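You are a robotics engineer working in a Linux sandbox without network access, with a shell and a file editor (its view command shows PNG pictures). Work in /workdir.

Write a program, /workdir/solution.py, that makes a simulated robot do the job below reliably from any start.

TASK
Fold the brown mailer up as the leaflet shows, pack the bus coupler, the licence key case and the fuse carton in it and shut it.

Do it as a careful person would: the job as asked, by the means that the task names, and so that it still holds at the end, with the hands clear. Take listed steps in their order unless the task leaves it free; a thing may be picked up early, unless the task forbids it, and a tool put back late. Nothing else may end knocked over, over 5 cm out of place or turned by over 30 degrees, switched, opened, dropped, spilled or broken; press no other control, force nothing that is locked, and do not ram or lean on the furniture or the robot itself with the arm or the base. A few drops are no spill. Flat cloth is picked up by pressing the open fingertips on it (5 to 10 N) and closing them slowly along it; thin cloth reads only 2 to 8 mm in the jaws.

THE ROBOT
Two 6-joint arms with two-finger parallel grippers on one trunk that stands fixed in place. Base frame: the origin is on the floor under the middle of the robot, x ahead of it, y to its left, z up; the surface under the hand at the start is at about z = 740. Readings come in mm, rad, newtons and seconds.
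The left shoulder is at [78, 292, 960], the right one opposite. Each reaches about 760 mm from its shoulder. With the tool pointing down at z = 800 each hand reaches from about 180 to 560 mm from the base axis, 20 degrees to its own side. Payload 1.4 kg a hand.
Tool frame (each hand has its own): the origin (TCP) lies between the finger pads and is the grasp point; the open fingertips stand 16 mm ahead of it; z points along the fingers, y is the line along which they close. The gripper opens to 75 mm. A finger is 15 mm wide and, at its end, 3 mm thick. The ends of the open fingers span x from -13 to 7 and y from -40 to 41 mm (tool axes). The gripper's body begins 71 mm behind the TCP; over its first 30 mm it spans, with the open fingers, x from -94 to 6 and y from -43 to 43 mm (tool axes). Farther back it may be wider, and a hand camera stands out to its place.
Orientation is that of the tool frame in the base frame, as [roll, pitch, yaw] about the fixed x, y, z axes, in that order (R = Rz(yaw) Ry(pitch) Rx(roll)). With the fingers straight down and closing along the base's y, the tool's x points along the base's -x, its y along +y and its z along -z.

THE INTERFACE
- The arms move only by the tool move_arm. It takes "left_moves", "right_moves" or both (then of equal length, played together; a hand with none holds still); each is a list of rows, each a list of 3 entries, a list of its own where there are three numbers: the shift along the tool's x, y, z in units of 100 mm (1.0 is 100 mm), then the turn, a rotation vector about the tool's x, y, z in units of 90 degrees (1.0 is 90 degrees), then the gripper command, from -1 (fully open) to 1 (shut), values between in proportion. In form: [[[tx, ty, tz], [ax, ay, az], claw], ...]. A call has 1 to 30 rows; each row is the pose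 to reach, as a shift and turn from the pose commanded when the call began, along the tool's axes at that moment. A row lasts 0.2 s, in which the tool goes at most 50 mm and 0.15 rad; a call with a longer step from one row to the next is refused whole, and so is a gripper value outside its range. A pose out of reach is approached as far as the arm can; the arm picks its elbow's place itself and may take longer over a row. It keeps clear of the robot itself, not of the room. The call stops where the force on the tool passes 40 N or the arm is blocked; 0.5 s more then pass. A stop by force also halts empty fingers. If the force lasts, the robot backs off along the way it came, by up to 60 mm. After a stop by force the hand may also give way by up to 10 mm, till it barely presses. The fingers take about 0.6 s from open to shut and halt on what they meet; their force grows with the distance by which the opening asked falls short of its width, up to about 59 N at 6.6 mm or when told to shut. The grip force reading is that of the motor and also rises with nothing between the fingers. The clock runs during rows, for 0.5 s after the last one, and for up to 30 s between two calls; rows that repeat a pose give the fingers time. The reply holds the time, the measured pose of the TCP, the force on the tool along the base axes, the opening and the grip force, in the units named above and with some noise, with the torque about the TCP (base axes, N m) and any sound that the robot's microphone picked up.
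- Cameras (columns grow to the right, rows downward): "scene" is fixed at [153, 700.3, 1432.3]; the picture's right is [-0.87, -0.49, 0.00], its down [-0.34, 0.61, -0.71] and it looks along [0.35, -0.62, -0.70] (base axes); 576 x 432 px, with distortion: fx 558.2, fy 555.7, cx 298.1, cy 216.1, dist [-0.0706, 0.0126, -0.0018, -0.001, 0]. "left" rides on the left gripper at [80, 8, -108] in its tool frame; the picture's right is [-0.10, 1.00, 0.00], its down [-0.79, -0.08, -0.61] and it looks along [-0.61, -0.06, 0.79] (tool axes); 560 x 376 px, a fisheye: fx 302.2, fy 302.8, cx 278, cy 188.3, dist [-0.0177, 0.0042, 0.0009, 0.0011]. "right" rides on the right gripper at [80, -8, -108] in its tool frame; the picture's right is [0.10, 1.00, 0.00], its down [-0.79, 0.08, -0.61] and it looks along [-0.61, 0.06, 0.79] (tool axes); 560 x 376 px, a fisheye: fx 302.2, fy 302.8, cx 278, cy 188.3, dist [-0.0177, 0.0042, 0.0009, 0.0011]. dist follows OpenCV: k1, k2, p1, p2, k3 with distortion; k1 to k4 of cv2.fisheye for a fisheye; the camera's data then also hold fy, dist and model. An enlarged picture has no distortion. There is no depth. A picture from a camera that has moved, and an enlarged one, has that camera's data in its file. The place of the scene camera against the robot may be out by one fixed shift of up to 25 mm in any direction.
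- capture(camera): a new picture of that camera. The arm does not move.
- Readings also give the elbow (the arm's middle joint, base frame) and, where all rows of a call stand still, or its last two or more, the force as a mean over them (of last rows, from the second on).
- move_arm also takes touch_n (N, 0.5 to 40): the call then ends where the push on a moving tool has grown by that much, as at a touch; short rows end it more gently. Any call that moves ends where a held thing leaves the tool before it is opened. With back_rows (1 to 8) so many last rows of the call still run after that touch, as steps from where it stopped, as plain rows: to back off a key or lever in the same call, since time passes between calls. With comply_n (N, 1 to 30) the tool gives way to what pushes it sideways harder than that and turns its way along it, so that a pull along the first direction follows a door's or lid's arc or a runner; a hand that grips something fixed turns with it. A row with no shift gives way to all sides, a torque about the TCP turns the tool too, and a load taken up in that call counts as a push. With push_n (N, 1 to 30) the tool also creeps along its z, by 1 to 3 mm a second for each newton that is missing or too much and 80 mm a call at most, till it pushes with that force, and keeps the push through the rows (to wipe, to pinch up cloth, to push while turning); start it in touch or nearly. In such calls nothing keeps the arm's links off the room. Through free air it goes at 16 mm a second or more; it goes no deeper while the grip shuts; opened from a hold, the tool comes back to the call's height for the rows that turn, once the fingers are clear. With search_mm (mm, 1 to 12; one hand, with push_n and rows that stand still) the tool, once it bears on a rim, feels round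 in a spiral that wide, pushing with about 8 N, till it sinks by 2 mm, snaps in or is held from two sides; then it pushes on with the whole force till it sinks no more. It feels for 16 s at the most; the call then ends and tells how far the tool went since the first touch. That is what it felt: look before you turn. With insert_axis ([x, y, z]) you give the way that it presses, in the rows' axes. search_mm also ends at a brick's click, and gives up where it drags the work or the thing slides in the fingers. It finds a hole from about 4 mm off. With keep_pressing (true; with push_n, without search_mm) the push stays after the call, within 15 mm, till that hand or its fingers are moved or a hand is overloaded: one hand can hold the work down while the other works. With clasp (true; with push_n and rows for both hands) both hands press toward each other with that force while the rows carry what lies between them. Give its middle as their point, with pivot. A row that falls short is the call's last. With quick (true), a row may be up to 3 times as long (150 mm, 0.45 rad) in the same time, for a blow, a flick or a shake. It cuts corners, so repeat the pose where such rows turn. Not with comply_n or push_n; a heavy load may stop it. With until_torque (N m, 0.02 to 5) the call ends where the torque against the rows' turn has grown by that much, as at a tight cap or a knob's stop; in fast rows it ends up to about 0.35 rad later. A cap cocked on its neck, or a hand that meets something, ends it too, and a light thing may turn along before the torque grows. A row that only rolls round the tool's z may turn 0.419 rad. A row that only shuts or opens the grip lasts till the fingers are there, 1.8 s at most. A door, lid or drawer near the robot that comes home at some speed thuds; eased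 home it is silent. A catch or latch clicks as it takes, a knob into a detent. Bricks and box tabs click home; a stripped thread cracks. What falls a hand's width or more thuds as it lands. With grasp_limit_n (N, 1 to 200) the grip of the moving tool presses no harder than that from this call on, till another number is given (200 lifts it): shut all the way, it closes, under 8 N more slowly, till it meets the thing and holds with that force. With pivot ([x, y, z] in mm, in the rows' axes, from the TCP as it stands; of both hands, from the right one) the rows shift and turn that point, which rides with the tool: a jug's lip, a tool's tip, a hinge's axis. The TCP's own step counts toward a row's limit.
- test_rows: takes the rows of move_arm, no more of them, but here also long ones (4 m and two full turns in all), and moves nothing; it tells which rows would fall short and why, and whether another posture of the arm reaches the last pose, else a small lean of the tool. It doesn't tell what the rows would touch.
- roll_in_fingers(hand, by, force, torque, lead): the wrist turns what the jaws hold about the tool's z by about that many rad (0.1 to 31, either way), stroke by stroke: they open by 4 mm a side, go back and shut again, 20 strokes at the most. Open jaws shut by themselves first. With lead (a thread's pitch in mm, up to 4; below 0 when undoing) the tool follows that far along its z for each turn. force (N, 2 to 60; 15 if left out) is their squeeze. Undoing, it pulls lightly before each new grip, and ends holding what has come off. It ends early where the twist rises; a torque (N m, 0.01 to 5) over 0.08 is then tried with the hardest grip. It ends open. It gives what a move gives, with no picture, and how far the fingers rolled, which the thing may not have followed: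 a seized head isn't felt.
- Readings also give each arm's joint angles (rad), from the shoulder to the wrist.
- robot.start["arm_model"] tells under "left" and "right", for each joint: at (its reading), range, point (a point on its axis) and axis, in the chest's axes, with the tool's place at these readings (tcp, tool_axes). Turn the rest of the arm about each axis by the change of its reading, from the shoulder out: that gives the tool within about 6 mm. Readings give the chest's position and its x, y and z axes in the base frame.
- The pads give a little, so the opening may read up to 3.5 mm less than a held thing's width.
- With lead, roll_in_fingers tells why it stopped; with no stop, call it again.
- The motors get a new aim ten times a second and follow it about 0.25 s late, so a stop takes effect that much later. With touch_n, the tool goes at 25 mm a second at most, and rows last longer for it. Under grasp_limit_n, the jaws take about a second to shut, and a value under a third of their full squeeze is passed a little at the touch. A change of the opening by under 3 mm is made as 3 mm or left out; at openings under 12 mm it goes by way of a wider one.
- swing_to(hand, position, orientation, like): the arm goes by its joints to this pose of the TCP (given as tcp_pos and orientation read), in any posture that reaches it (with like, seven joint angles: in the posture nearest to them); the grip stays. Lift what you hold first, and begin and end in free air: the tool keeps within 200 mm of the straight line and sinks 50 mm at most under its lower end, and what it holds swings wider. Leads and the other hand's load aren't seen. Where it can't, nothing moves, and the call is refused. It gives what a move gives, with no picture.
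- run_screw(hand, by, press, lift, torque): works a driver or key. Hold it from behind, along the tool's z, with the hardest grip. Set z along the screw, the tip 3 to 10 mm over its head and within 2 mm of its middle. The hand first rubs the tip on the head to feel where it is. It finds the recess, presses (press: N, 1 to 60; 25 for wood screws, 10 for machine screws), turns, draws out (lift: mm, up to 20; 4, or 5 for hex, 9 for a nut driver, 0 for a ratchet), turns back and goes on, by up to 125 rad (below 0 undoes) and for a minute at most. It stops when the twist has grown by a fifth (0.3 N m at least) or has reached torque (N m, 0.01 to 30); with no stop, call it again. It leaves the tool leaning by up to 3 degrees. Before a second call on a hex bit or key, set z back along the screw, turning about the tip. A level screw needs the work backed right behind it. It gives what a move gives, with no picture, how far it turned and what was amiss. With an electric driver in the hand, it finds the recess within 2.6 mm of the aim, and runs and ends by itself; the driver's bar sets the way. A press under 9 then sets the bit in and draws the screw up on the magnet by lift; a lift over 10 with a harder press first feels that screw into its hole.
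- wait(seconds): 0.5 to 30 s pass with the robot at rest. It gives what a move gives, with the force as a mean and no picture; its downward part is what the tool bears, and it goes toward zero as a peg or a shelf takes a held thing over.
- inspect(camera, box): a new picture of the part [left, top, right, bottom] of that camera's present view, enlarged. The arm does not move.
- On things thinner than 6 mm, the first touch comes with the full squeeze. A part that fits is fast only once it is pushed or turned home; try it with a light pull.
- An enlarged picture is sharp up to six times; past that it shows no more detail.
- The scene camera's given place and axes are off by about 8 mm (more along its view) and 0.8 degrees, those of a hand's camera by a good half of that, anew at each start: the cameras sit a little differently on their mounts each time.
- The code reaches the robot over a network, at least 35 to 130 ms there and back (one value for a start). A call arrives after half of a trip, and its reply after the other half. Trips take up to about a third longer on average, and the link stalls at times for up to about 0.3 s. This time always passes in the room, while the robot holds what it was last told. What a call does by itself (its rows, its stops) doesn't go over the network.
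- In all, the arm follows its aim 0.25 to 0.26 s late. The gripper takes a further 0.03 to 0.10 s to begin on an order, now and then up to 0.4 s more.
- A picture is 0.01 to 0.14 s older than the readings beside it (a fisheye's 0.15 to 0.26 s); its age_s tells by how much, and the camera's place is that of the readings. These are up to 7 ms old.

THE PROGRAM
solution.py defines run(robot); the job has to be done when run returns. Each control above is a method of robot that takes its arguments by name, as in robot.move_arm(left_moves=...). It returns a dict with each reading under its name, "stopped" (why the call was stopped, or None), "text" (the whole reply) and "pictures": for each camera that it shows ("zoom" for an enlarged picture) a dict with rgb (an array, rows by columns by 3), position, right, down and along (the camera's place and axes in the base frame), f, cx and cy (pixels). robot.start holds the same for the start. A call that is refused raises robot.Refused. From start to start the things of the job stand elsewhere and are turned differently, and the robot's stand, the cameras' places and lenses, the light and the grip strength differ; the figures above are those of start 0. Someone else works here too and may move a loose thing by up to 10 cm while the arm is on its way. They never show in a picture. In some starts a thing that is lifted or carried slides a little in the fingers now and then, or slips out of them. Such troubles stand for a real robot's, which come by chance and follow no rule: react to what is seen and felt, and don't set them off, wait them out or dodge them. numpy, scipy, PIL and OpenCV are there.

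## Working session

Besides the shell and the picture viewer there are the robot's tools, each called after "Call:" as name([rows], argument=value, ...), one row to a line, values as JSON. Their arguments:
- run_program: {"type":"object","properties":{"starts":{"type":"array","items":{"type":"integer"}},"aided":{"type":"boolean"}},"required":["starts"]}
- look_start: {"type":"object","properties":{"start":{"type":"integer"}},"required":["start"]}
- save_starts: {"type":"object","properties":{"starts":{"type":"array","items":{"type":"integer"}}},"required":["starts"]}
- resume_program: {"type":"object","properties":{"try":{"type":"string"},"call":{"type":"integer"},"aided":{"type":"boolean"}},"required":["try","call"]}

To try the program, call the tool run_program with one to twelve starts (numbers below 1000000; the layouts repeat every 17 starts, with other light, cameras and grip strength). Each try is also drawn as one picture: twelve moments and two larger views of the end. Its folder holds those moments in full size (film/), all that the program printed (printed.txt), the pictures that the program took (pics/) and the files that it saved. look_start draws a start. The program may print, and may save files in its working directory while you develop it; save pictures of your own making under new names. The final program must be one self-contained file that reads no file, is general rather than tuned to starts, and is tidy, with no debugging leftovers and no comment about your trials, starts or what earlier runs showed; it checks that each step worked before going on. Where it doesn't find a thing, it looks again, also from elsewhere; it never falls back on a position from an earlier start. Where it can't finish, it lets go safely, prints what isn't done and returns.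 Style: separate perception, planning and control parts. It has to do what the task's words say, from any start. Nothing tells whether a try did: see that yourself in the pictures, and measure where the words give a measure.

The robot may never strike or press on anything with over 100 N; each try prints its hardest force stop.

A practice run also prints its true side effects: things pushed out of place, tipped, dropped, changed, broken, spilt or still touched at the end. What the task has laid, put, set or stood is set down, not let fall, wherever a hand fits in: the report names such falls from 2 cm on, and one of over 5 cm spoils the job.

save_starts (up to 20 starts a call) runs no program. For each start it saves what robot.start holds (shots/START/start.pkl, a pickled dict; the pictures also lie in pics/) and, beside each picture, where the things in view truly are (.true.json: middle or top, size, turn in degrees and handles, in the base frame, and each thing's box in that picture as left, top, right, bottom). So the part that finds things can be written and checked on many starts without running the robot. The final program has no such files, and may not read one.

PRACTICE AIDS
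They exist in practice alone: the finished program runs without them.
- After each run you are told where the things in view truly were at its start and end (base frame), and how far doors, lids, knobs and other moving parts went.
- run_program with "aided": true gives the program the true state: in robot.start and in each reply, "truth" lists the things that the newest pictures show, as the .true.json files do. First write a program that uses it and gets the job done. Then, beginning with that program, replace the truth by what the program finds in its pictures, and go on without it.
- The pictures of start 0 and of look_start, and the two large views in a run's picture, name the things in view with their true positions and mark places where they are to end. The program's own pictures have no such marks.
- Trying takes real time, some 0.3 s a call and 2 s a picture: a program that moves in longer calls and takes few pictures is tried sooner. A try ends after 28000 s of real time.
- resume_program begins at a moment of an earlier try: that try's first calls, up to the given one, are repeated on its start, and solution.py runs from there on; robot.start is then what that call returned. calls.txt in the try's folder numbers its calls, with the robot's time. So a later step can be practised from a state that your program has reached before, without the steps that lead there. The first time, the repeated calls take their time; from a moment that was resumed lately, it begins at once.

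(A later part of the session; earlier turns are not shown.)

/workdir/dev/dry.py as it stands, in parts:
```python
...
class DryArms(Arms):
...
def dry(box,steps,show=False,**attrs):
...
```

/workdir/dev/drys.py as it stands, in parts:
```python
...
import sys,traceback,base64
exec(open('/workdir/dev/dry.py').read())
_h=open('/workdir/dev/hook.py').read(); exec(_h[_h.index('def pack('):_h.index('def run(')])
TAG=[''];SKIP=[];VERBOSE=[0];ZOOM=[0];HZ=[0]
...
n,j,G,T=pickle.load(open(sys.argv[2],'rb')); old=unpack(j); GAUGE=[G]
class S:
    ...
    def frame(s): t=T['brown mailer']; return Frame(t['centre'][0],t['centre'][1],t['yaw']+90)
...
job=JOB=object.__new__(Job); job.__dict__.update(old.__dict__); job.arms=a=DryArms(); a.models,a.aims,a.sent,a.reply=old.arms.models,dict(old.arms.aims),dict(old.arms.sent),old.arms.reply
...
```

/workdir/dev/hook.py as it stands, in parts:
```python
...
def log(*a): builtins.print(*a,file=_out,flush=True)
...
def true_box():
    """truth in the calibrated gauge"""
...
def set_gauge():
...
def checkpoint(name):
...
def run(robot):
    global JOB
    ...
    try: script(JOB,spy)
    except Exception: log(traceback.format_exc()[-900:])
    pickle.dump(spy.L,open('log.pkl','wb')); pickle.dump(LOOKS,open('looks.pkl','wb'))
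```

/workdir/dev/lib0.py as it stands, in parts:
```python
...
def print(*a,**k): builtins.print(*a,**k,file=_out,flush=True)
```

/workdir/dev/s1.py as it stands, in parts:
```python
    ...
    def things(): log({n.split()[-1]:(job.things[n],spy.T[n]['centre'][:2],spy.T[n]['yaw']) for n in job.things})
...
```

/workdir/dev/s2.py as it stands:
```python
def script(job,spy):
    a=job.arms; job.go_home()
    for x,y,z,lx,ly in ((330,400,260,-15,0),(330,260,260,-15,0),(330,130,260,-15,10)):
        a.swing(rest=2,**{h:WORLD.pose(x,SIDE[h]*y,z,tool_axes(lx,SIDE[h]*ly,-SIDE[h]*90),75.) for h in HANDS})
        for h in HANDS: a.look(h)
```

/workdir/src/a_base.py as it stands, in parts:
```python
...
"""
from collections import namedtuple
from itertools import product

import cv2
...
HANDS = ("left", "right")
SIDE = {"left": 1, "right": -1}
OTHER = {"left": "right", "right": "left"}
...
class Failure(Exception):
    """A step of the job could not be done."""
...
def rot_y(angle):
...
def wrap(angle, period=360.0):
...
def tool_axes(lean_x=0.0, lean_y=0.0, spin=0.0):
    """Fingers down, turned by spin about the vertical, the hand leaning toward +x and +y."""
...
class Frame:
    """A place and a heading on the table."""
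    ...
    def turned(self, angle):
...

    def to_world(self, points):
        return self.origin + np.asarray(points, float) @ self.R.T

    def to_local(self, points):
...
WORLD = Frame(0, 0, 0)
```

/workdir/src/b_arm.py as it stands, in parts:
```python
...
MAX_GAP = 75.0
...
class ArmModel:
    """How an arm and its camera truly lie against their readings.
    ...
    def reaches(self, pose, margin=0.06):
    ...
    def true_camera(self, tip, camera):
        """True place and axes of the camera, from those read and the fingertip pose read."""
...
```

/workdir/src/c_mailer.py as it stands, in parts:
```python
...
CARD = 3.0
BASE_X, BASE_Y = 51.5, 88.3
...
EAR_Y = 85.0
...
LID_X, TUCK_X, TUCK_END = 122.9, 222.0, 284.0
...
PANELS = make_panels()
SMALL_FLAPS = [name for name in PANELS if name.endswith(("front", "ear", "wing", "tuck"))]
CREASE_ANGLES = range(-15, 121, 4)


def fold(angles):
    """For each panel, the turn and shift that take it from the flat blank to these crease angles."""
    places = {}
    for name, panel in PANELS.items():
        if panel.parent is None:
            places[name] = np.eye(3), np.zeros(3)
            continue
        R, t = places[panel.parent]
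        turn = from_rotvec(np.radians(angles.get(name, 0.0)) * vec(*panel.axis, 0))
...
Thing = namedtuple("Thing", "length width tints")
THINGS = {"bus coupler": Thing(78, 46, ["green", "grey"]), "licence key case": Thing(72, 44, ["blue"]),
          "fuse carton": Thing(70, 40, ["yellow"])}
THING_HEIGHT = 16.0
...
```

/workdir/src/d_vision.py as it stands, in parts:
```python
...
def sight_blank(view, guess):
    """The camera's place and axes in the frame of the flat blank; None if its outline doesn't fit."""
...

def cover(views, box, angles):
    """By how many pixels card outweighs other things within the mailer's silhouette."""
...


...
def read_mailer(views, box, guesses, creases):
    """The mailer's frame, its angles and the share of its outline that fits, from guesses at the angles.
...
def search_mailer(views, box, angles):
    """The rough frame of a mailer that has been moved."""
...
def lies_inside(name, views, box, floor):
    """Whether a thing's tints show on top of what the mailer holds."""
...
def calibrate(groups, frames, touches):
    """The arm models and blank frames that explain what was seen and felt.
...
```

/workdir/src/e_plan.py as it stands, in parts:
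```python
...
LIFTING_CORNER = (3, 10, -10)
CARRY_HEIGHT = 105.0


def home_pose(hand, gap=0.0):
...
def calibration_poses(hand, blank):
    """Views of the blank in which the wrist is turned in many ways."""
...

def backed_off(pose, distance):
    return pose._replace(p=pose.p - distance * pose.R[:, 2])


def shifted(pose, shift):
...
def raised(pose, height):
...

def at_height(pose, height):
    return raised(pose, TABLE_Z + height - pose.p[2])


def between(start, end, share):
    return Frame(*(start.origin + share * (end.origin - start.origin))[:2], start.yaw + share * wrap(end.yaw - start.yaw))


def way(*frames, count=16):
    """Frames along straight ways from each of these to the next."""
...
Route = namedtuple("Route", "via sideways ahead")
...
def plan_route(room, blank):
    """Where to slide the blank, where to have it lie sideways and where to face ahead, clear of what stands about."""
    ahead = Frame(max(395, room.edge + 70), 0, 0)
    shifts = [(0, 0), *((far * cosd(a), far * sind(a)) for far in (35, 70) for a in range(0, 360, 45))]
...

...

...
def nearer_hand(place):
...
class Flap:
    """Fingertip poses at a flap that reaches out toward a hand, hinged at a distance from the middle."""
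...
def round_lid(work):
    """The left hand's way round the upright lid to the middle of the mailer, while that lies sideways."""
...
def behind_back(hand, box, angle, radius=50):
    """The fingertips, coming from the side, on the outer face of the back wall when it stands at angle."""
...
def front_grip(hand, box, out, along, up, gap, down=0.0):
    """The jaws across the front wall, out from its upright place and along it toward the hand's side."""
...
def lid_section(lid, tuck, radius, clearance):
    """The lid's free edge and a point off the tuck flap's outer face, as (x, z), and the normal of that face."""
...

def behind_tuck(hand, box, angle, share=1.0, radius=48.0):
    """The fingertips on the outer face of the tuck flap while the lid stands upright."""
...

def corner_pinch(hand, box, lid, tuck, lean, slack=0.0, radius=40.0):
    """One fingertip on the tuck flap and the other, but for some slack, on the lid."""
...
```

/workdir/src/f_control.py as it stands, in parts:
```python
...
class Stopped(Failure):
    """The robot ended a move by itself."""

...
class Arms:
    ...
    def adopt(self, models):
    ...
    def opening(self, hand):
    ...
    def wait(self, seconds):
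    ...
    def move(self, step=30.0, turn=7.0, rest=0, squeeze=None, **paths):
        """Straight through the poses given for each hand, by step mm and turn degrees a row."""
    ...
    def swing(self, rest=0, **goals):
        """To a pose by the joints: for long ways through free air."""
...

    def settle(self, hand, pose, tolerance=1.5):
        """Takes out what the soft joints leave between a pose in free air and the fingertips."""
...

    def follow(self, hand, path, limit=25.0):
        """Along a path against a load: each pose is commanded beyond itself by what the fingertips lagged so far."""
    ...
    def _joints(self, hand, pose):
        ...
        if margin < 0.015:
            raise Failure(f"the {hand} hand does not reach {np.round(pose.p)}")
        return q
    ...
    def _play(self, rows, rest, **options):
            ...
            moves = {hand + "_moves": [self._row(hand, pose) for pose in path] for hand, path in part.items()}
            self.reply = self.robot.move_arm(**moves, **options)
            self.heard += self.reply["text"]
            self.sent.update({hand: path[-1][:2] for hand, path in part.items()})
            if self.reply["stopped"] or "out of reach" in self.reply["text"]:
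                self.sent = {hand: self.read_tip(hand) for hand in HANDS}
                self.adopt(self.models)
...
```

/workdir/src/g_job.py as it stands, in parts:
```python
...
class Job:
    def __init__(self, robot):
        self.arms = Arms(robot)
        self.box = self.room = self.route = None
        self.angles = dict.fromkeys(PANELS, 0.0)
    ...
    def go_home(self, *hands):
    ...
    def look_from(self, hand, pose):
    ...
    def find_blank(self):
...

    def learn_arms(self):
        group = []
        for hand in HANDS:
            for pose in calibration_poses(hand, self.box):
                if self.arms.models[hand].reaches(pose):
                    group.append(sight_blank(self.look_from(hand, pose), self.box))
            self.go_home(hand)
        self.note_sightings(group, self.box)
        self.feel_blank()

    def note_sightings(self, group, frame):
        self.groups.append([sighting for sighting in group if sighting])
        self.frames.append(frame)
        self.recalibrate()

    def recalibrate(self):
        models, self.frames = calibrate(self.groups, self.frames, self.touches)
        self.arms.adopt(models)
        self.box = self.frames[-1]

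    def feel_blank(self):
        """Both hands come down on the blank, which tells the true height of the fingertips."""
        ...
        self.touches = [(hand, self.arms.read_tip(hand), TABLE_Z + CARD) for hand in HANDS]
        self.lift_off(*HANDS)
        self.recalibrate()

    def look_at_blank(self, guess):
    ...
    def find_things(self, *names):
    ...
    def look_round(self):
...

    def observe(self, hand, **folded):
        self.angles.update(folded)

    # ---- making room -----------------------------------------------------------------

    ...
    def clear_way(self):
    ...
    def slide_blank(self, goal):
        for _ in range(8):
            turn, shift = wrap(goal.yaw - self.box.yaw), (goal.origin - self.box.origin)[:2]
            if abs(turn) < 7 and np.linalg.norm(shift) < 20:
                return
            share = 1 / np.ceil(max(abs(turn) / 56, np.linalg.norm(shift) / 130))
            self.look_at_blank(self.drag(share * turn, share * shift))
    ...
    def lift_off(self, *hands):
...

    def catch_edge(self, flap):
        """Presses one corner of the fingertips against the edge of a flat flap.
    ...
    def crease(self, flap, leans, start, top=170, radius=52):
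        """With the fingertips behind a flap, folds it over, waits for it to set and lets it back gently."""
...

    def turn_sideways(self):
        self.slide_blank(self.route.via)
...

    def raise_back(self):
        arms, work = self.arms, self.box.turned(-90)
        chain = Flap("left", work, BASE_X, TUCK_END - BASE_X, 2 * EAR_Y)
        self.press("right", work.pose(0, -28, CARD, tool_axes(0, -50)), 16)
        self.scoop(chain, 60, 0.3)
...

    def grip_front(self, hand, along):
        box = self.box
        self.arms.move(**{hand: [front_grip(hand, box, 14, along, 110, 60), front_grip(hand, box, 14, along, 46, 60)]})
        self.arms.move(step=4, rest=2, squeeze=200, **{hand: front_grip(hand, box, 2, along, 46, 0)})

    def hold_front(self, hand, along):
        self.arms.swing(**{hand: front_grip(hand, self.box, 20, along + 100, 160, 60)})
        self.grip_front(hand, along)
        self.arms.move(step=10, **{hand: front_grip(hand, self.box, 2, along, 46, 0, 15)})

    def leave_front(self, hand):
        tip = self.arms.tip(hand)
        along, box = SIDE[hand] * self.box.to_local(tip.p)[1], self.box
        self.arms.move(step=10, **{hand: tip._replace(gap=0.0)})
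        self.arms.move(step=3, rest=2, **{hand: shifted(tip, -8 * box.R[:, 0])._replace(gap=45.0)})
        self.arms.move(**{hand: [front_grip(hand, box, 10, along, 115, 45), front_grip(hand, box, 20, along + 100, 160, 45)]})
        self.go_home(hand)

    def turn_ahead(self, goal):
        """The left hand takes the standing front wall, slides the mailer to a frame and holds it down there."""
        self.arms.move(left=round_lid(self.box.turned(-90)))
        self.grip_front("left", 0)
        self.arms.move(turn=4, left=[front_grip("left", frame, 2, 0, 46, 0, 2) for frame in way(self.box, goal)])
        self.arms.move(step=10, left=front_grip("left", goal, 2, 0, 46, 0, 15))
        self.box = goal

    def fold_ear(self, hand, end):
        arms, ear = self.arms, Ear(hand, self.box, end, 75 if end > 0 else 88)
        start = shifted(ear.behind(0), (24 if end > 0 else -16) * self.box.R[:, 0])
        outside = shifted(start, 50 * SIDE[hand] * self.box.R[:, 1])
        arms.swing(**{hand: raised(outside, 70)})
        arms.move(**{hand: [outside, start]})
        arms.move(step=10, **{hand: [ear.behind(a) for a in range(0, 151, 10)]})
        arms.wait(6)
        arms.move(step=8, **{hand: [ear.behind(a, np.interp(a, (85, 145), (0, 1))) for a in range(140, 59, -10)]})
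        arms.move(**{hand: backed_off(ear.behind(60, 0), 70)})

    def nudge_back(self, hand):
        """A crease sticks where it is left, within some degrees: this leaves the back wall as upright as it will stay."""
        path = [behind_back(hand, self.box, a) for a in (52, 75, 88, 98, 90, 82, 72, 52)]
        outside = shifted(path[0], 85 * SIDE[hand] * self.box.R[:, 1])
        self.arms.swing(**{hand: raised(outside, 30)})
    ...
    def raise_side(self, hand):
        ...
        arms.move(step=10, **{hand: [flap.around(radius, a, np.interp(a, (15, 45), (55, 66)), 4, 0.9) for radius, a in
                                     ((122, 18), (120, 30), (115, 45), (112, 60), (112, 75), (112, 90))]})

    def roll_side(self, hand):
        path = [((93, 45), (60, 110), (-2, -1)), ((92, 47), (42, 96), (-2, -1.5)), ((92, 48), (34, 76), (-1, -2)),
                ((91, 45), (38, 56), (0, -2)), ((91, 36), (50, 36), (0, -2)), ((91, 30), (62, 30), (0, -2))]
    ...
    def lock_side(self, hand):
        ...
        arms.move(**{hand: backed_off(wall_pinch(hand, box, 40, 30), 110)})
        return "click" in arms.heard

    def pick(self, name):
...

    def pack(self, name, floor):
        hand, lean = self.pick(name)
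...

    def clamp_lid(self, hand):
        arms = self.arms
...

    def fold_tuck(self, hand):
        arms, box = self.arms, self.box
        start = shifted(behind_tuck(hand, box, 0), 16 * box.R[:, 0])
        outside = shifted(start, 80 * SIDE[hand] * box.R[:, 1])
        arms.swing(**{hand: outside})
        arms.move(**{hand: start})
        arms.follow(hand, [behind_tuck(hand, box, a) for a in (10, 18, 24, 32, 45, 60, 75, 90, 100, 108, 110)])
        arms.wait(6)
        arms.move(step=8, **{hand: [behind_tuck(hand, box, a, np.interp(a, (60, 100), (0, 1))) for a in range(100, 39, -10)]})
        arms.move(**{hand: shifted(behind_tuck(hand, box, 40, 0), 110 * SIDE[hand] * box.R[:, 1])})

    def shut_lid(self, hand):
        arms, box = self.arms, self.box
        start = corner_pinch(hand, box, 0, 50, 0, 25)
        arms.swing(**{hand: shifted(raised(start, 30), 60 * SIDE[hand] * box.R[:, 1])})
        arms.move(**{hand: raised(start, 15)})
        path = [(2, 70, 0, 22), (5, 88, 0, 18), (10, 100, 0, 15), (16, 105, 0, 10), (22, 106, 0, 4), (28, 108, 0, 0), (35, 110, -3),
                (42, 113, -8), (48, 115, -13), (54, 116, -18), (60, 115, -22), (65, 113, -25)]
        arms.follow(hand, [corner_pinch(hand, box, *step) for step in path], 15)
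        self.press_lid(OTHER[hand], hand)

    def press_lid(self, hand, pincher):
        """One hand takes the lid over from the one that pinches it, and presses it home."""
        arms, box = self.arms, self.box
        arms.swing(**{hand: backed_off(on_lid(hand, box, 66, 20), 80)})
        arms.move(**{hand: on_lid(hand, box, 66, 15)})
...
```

```bash
cd /workdir; python3 - <<'E'
import re
def sub(s,a,b,n=1):
    assert s.count(a)>=1,a
    return s.replace(a,b) if n==0 else s.replace(a,b,n)
def cut(s,a,b,new):
    i=s.index(a); j=s.index(b,i) if b else len(s); return s[:i]+new+s[j:]
s=open('src/a_base.py').read()
s=sub(s,"from collections import namedtuple\n","from collections import namedtuple\nfrom contextlib import suppress\n")
s=sub(s,'''    def to_world(self''','''    def near(self, other, distance, angle):
        return np.linalg.norm(self.origin - other.origin) < distance and abs(wrap(self.yaw - other.yaw)) < angle

    def to_world(self''')
open('src/a_base.py','w').write(s)

s=open('src/c_mailer.py').read()
s=sub(s,'''CREASE_ANGLES = range(-15, 121, 4)
''','''CREASE_ANGLES = range(-15, 121, 4)

# Where a folded crease comes to rest, and the least angle that will do for the steps after it.
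Rest = namedtuple("Rest", "usual least")
RESTS = {"back": Rest(85, 60), "front": Rest(83, 40), "ear": Rest(88, 78), "outer": Rest(90, 82), "top": Rest(90, 65),
         "inner": Rest(90, 65), "wing": Rest(88, 78), "tuck": Rest(66, 54), "lid": Rest(90, 85)}


def rest_of(crease):
    return RESTS[crease.split()[-1]]
''')
open('src/c_mailer.py','w').write(s)

s=open('src/e_plan.py').read()
s=sub(s,'''def backed_off(''','''def mailer_poses(hand, box):
    """Views of the mailer that keep to this hand's side of it."""
    s = SIDE[hand]
    x, y = np.clip(box.x, 340, 420), np.clip(s * box.y, -30, 120)
    return [WORLD.pose(x + dx, s * (y + dy), z, tool_axes(lean_x, s * lean_y, s * spin), MAX_GAP)
            for dx, dy, z, lean_x, lean_y, spin in
            ((10, 230, 190, 0, 35, -95), (-20, 140, 215, -14, 8, -80), (-60, 200, 200, -10, 22, -65))]


def backed_off(''')
s=cut(s,'def at_height(','def between(','')
s=cut(s,'def behind_tuck(','def corner_pinch(','''def behind_tuck(hand, box, angle, push=0.0, radius=48.0):
    """The fingertips on the outer face of the tuck flap while the lid stands upright."""
    s = SIDE[hand]
    _, (x, z), normal = lid_section(0, angle, radius, 4)
    axes = rot_y(np.interp(angle, (30, 100), (0, -20))) @ tool_axes(0, s * 45, -s * 90)
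    return box.pose(x, s * 40, z, axes, 0.0, (-push * normal[0], 0, -push * normal[1]))


def tuck_angle(box, pose):
    """The angle of the tuck flap when the fingertips lie on it."""
    x, z = box.to_local(pose.p)[::2] - lid_section(0, 0, 0, 0)[0]
    return np.degrees(np.arctan2(-x, z) + np.arcsin(min(1, (CARD / 2 + 4) / np.hypot(x, z))))


''')
open('src/e_plan.py','w').write(s)

s=open('src/f_control.py').read()
s=cut(s,'    def settle(','    def follow(','')
s=sub(s,'''            self.reply = self.robot.move_arm(**moves, **options)
''','''            try:
                self.reply = self.robot.move_arm(**moves, **options)
            except self.robot.Refused as refusal:
                raise Stopped(f"a move was refused: {refusal}") from refusal
''')
s=sub(s,'''            raise Failure(f"the {hand} hand does not reach''','''            raise Stopped(f"the {hand} hand does not reach''')
s=sub(s,'"""The robot ended a move by itself."""','"""A move could not be made as it was planned."""')
open('src/f_control.py','w').write(s)

s=open('src/g_job.py').read()
s=sub(s,"self.box = self.room = self.route = None","self.box = self.room = self.route = self.holder = None")
s=cut(s,'    def learn_arms(','    def note_sightings(','''    def learn_arms(self):
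        """Views of the blank and a touch on it tell how the arms truly lie; the blank has to lie still meanwhile."""
        for _ in range(3):
            self.find_blank()
            self.groups, self.frames, self.touches, sightings = [], [], [], []
            for hand in HANDS:
                sightings += [sight_blank(self.look_from(hand, pose), self.box)
                              for pose in calibration_poses(hand, self.box) if self.arms.models[hand].reaches(pose)]
                self.go_home(hand)
            if all(sum(seen.hand == hand for seen in sightings if seen) >= 4 for hand in HANDS):
                self.note_sightings(sightings, self.box)
                self.feel_blank()
                self.look_at_blank(self.box)
                if self.frames[0].near(self.frames[1], 8, 3) and all_agree(self.groups[0], self.arms.models, self.frames[0]):
                    return
            self.arms.adopt({hand: ArmModel(hand) for hand in HANDS})
        raise Failure("the blank could not be measured")

''')
s=sub(s,'''        self.lift_off(*HANDS)
        self.recalibrate()
''','''        self.lift_off(*HANDS)
        self.go_home()
''')
s=cut(s,'    def note_sightings(','    def feel_blank(','''    def note_sightings(self, group, frame):
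        self.groups.append([sighting for sighting in group if sighting])
        models, self.frames = calibrate(self.groups, [*self.frames, frame], self.touches)
        self.arms.adopt(models)
        self.box = self.frames[-1]

''')
s=cut(s,'    def observe(','    # ---- making room','''    def observe(self, hand, creases=()):
        """Looks where the mailer stands and how far some creases, which were just worked on, are folded."""
        guesses = [{**self.angles, **{name: rest_of(name).usual for name in creases}}, self.angles]
        for _ in range(3):
            views = [self.look_from(hand, pose) for pose in mailer_poses(hand, self.box)]
            self.go_home(hand)
            box, angles, share = read_mailer(views, self.box, guesses, sorted({"back", "front", "lid", *creases}, key=list(PANELS).index))
            if share > 0.7:
                self.box, self.angles = box, angles
                return views
            self.box = search_mailer(views, self.box, guesses[0])
        raise Failure("the mailer was not seen where and as it should be")

    def is_folded(self, crease):
        return self.angles[crease] >= rest_of(crease).least

''')
s=sub(s,'''            turn, shift = wrap(goal.yaw - self.box.yaw), (goal.origin - self.box.origin)[:2]
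            if abs(turn) < 7 and np.linalg.norm(shift) < 20:
                return
''','''            if self.box.near(goal, 20, 7):
                return
            turn, shift = wrap(goal.yaw - self.box.yaw), (goal.origin - self.box.origin)[:2]
''')
s=sub(s,'''    def catch_edge(''','''    def let_go(self):
        """Opens both hands a little where they are and draws them back."""
        self.holder = None
        for hand in HANDS:
            tip = self.arms.tip(hand)._replace(gap=min(self.arms.opening(hand) + 20, MAX_GAP))
            with suppress(Stopped):
                self.arms.move(step=10, rest=3, squeeze=200, **{hand: tip})
            with suppress(Stopped):
                self.arms.move(step=20, **{hand: [backed_off(tip, 60), raised(backed_off(tip, 90), 40)]})
            with suppress(Stopped):
                self.go_home(hand)

    def catch_edge(''')
s=sub(s,'''    def raise_back(self):
        arms, work = self.arms, self.box.turned(-90)
        chain = Flap("left", work, BASE_X, TUCK_END - BASE_X, 2 * EAR_Y)
''','''    def raise_back(self, attempt):
        if self.angles["back"] < 10:
            self.slide_blank(self.route.sideways)
        arms, work = self.arms, self.box.turned(-90)
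        along, preload = SCOOPS[attempt % len(SCOOPS)]
        chain = Flap("left", work, BASE_X, TUCK_END - BASE_X, 2 * EAR_Y, along, preload)
''')
s=cut(s,'    def turn_sideways(','    def raise_back(','')
s=cut(s,'    def grip_front(','    def fold_ear(','''    def grip_front(self, hand, along):
        arms, box = self.arms, self.box
        arms.move(**{hand: [front_grip(hand, box, 14, along, 110, 60), front_grip(hand, box, 14, along, 46, 60)]})
        arms.move(step=4, rest=2, squeeze=200, **{hand: front_grip(hand, box, 2, along, 46, 0)})
        if arms.opening(hand) < 0.8:
            raise Stopped("the jaws missed the front wall")
        self.holder = hand

    def slide_mailer(self, along):
        """The hand that holds the front wall slides the mailer to its place and holds it down there."""
        hand, goal = self.holder, self.route.ahead
        self.arms.move(turn=4, **{hand: [front_grip(hand, frame, 2, along, 46, 0, 2) for frame in way(self.box, goal)]})
        self.arms.move(step=10, **{hand: front_grip(hand, goal, 2, along, 46, 0, 15)})
        self.box = goal
        self.observe(OTHER[hand])

    def hold_front(self, hand, along=40):
        if self.holder == hand and self.box.near(self.route.ahead, 20, 7):
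            return
        self.leave_front()
        self.arms.swing(**{hand: front_grip(hand, self.box, 20, along + 100, 160, 60)})
        self.grip_front(hand, along)
        if self.box.near(self.route.ahead, 16, 6):
            self.arms.move(step=10, **{hand: front_grip(hand, self.box, 2, along, 46, 0, 15)})
        else:
            self.slide_mailer(along)

    def leave_front(self):
        hand, self.holder = self.holder, None
        if hand:
            tip = self.arms.tip(hand)
            along, box = SIDE[hand] * self.box.to_local(tip.p)[1], self.box
            self.arms.move(step=10, **{hand: tip._replace(gap=0.0)})
            self.arms.move(step=3, rest=2, **{hand: shifted(tip, -8 * box.R[:, 0])._replace(gap=45.0)})
            self.arms.move(**{hand: [front_grip(hand, box, 10, along, 115, 45), front_grip(hand, box, 20, along + 100, 160, 45)]})
            self.go_home(hand)

    def turn_ahead(self):
        """The left hand reaches round the lid for the standing front wall and turns the mailer by it."""
        for _ in range(3):
            if self.box.near(self.route.ahead, 120, 45):
                return
            try:
                self.arms.move(left=round_lid(self.box.turned(-90)))
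                self.grip_front("left", 0)
                self.slide_mailer(0)
            except Stopped:
                self.let_go()
                self.observe("right")
        raise Failure("the mailer could not be turned to face ahead")

    def fold_ears(self, hand):
        self.hold_front(OTHER[hand])
        for end, wall in ((1, "back"), (-1, "front")):
            if not self.is_folded(f"{hand} {wall} ear"):
                self.fold_ear(hand, end)
        self.go_home(hand)

''')
s=sub(s,'''    def nudge_back(self, hand):
        """A crease sticks where it is left, within some degrees: this leaves the back wall as upright as it will stay."""
        path = [behind_back(hand, self.box, a) for a in (52, 75, 88, 98, 90, 82, 72, 52)]
''','''    def fold_side(self, hand):
        self.hold_front(OTHER[hand])
        if self.angles["back"] < 82:
            self.nudge_back(hand, 92 if self.is_folded(f"{OTHER[hand]} outer") else 98)
        self.raise_side(hand)
        self.roll_side(hand)
        self.lock_side(hand)
        self.go_home(hand)

    def nudge_back(self, hand, top):
        """A crease sticks where it is left, within some degrees: this leaves the back wall nearly upright."""
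        path = [behind_back(hand, self.box, a) for a in (52, 75, 86, top, 88, 82, 72, 52)]
''')
s=sub(s,'''(112, 75), (112, 90))]})
''','''(112, 75), (112, 90))]})
        if np.linalg.norm(arms.tip(hand).p - arms.aims[hand].p) > 14:
            raise Stopped("the side flap has caught on something")
''')
s=sub(s,'''        return "click" in arms.heard
''','')
s=cut(s,'    def pack(','    def clamp_lid(','''    def pack(self, name):
        floor = CARD + THING_HEIGHT * (len(THINGS) - len(self.things))
        for _ in range(4):
            hand = nearer_hand(self.things[name])
            try:
                if not self.box.near(self.route.ahead, 25, 10):
                    self.hold_front(OTHER[hand])
                self.leave_front()
                hand, lean = self.pick(name)
                self.put_in(name, hand, lean, floor)
            except Stopped:
                self.let_go()
            if lies_inside(name, self.observe(hand), self.box, floor):
                del self.things[name]
                return
            self.find_things(name)
        raise Failure(f"the {name} could not be put in")

    def fold_lid_flaps(self, hand):
        """Folds the wing on a hand's side, and the tuck flap, while the other hand holds the lid."""
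        self.leave_front()
        self.clamp_lid(OTHER[hand])
        if not self.is_folded(f"{hand} wing"):
            self.fold_wing(hand)
        if not self.is_folded("tuck"):
            self.fold_tuck(hand)
        self.go_home(hand)
        self.leave_lid(OTHER[hand])
        self.go_home()

    def fold_last_wing(self, hand):
        self.hold_front(OTHER[hand])
        self.fold_wing(hand)
        self.go_home(hand)
        self.leave_front()

''')
s=cut(s,'    def fold_tuck(','    def shut_lid(','''    def fold_tuck(self, hand):
        """The soft wrists need to be told the force: it grows till the flap gives, and the other hand answers it."""
        arms, box, holder = self.arms, self.box, OTHER[hand]
        hold = arms.aims[holder]

        def push_to(angle, push, **options):
            pose = behind_tuck(hand, box, angle, push)
            arms.move(**options, **{hand: pose, holder: hold._replace(force=-pose.force * (1, 1, 0))})

        start = shifted(behind_tuck(hand, box, 0), 16 * box.R[:, 0])
        arms.swing(**{hand: shifted(start, 80 * SIDE[hand] * box.R[:, 1])})
        arms.move(**{hand: start})
        angle, push = 0.0, 1.5
        for _ in range(25):
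            push_to(min(angle + 14, 120), push, step=10)
            before, angle = angle, tuck_angle(box, arms.tip(hand))
            if angle > 114:
                break
            push = np.clip(push + (min(before + 12, 118) - angle) / 10, 0.5, 7)
        arms.wait(6)
        for angle, share in ((100, 0.7), (80, 0.3), (60, 0), (40, 0)):
            push_to(angle, share * push, step=8)
        arms.move(**{hand: shifted(behind_tuck(hand, box, 40), 110 * SIDE[hand] * box.R[:, 1])})

''')
s+='''
    # ---- the whole -------------------------------------------------------------------

    def achieve(self, creases, eye, step, attempts=3):
        """Does a step till the pictures of one hand show its creases folded."""
        for attempt in range(attempts):
            try:
                step(attempt)
            except Stopped as stop:
                print(f"Starting the {creases[0]} again, as {stop}.")
                self.let_go()
            self.observe(eye, creases)
            if all(map(self.is_folded, creases)):
                return
        raise Failure(f"the {' and the '.join(name for name in creases if not self.is_folded(name))} would not fold")

    def make_room(self):
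        self.learn_arms()
        self.look_round()
        self.clear_way()
        self.slide_blank(self.route.via)

    def raise_ends(self):
        self.achieve(["back"], "right", self.raise_back, 8)
        self.achieve(["front"], "right", lambda _: self.raise_front())
        self.turn_ahead()

    def turn_in_ears(self):
        for hand in ("right", "left"):
            self.achieve([f"{hand} back ear", f"{hand} front ear"], hand, lambda _: self.fold_ears(hand))

    def roll_sides(self):
        for hand in ("left", "right"):
            self.achieve([f"{hand} outer", f"{hand} top", f"{hand} inner"], hand, lambda _: self.fold_side(hand))

    def pack_things(self):
        for name in THINGS:
            self.pack(name)

    def fold_flaps(self):
        self.achieve(["right wing", "tuck"], "right", lambda _: self.fold_lid_flaps("right"))
        self.achieve(["left wing"], "left", lambda _: self.fold_last_wing("left"))

    def shut(self):
        self.achieve(["lid", "tuck"], "right", lambda _: self.shut_lid("right"), 1)
'''
open('src/g_job.py','w').write(s)

s=open('src/e_plan.py').read()
s=sub(s,"CARRY_HEIGHT = 105.0\n","CARRY_HEIGHT = 105.0\nSCOOPS = [(0, 3.2), (0, 3.8), (-20, 2.8), (20, 3.4)]\n")
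open('src/e_plan.py','w').write(s)
s=open('src/d_vision.py').read()
s=sub(s,'''def cover(''','''def all_agree(sightings, models, frame):
    """Whether all sightings show the blank in the same place."""
    return all(np.linalg.norm(frame.to_world(seen.p) - models[seen.hand].true_camera(seen.tip, seen.read)[0]) < 10
               for seen in sightings)


def cover(''')
open('src/d_vision.py','w').write(s)
E
cd dev; cat > t2.py <<'E'
exec(open('/workdir/dev/dry.py').read())
Job.observe=lambda *a:None
DryArms.opening=lambda s,h: max(s.aims[h].gap,2)
for x,y,yaw in ((370,0,0),(385,0,0),(395,0,0),(410,0,0),(400,12,5),(400,-12,-5)):
    b=Frame(x,y,yaw)
    j=dry(b,[lambda j:j.fold_ears('right'),lambda j:j.fold_ears('left'),lambda j:j.fold_side('left'),lambda j:j.fold_side('right'),lambda j:j.put_in('bus coupler','right',20,3),lambda j:j.put_in('fuse carton','left',20,35),
     lambda j:j.fold_lid_flaps('right'),lambda j:j.fold_last_wing('left'),lambda j:j.shut_lid('right'),lambda j:[j.arms.swing(**{h:p}) for h in HANDS for p in mailer_poses(h,b)]],holder=None,route=Route(b,b,b),angles=dict.fromkeys(PANELS,0.))
E
python3 t2.py | sed 's/np.float64//g'
```

```text
(370.0, 0.0, 0.0 deg) 475s {('lock_side', 1605, 'left'): ((0.71), 177), ('lock_side', 1605, 'right'): ((0.71), 177), ('leave_front', 1508, 'left'): ((0.04), 999)}
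(385.0, 0.0, 0.0 deg) 476s {('leave_front', 1508, 'left'): ((0.07), 999)}
(395.0, 0.0, 0.0 deg) 477s {('leave_front', 1508, 'left'): ((0.08), 999)}
(410.0, 0.0, 0.0 deg) 478s {}
(400.0, 12.0, 5.0 deg) 477s {}
(400.0, -12.0, -5.0 deg) 476s {('leave_front', 1508, 'left'): ((0.06), 999)}
```

```bash
cd /workdir; sed -i 's/ahead = Frame(max(395, room.edge + 70), 0, 0)/ahead = Frame(max(395, room.edge + 55), 0, 0)/' src/e_plan.py; cd dev; cat >> hook.py <<'E'
def short(n): return {'front':'F','back':'B','lid':'L','tuck':'T'}.get(n,''.join(w[0] for w in n.split()))
def true_angles(spy): return {n[13:].replace('wall top','top').replace('lid wing','wing').replace(' wall','').replace(' flap',''):t['now'] for n,t in spy.T.items() if 'now' in t}
_observe=Job.observe
def spy_observe(self,hand,creases=()):
    r=self.arms.robot; TAG[0]='obs'; v=_observe(self,hand,creases); TAG[0]=''; b=self.box; A=true_angles(r)
    t=true_box() if GAUGE[0] and r.T else b
    log('obs',r.n,hand[0],'%.0f,%.0f,%.0f'%(b.x,b.y,b.yaw),'e%.0f,%.0f,%.0f'%(b.x-t.x,b.y-t.y,wrap(b.yaw-t.yaw)),' '.join('%s%.0f/%.0f'%(short(c),self.angles[c],A.get(c,-99)) for c in dict.fromkeys(['back','front','lid',*creases])))
    return v
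Job.observe=spy_observe
def print(*a): log('>>',JOB.arms.robot.n,*a)
_letgo=Job.let_go
def spy_letgo(self):
    import sys; log('let_go',self.arms.robot.n,str(sys.exc_info()[1])[:90]); _letgo(self)
Job.let_go=spy_letgo
def stages(job,spy,names):
    for n in names:
        getattr(job,n)()
        if n=='make_room':
            job.slide_blank(job.route.sideways); set_gauge(); log([len(g) for g in job.groups],job.route,job.things)
        if n=='pack_things': log(*[job.box.to_local(spy.T[k]['centre']) for k in THINGS if k in spy.T])
        checkpoint(n)
ALL='make_room raise_ends turn_in_ears roll_sides pack_things fold_flaps shut'.split()
E
sed -i "s/log('== checkpoint',name,'call',r.n,'t=%.0f'%rep\['time'\],.*/log('==',name,r.n,'t=%.0f'%rep['time'])/; s/traceback.format_exc()\[-900:\]/'FAIL',spy.n,traceback.format_exc().strip().split('\\\\n')[-1],[(f.name,f.lineno) for f in traceback.extract_tb(__import__('sys').exc_info()[2])][-5:]/" hook.py; grep -n "FAIL\|log('=='" hook.py
echo "def script(job,spy): stages(job,spy,ALL)" > s2.py; python3 build.py s2.py; python3 -m pyflakes ../solution.py 2>/dev/null | head
```

```text
73:    log('==',name,r.n,'t=%.0f'%rep['time'])
94:    except Exception: log('FAIL',spy.n,traceback.format_exc().strip().split('\n')[-1],[(f.name,f.lineno) for f in traceback.extract_tb(__import__('sys').exc_info()[2])][-5:])
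```

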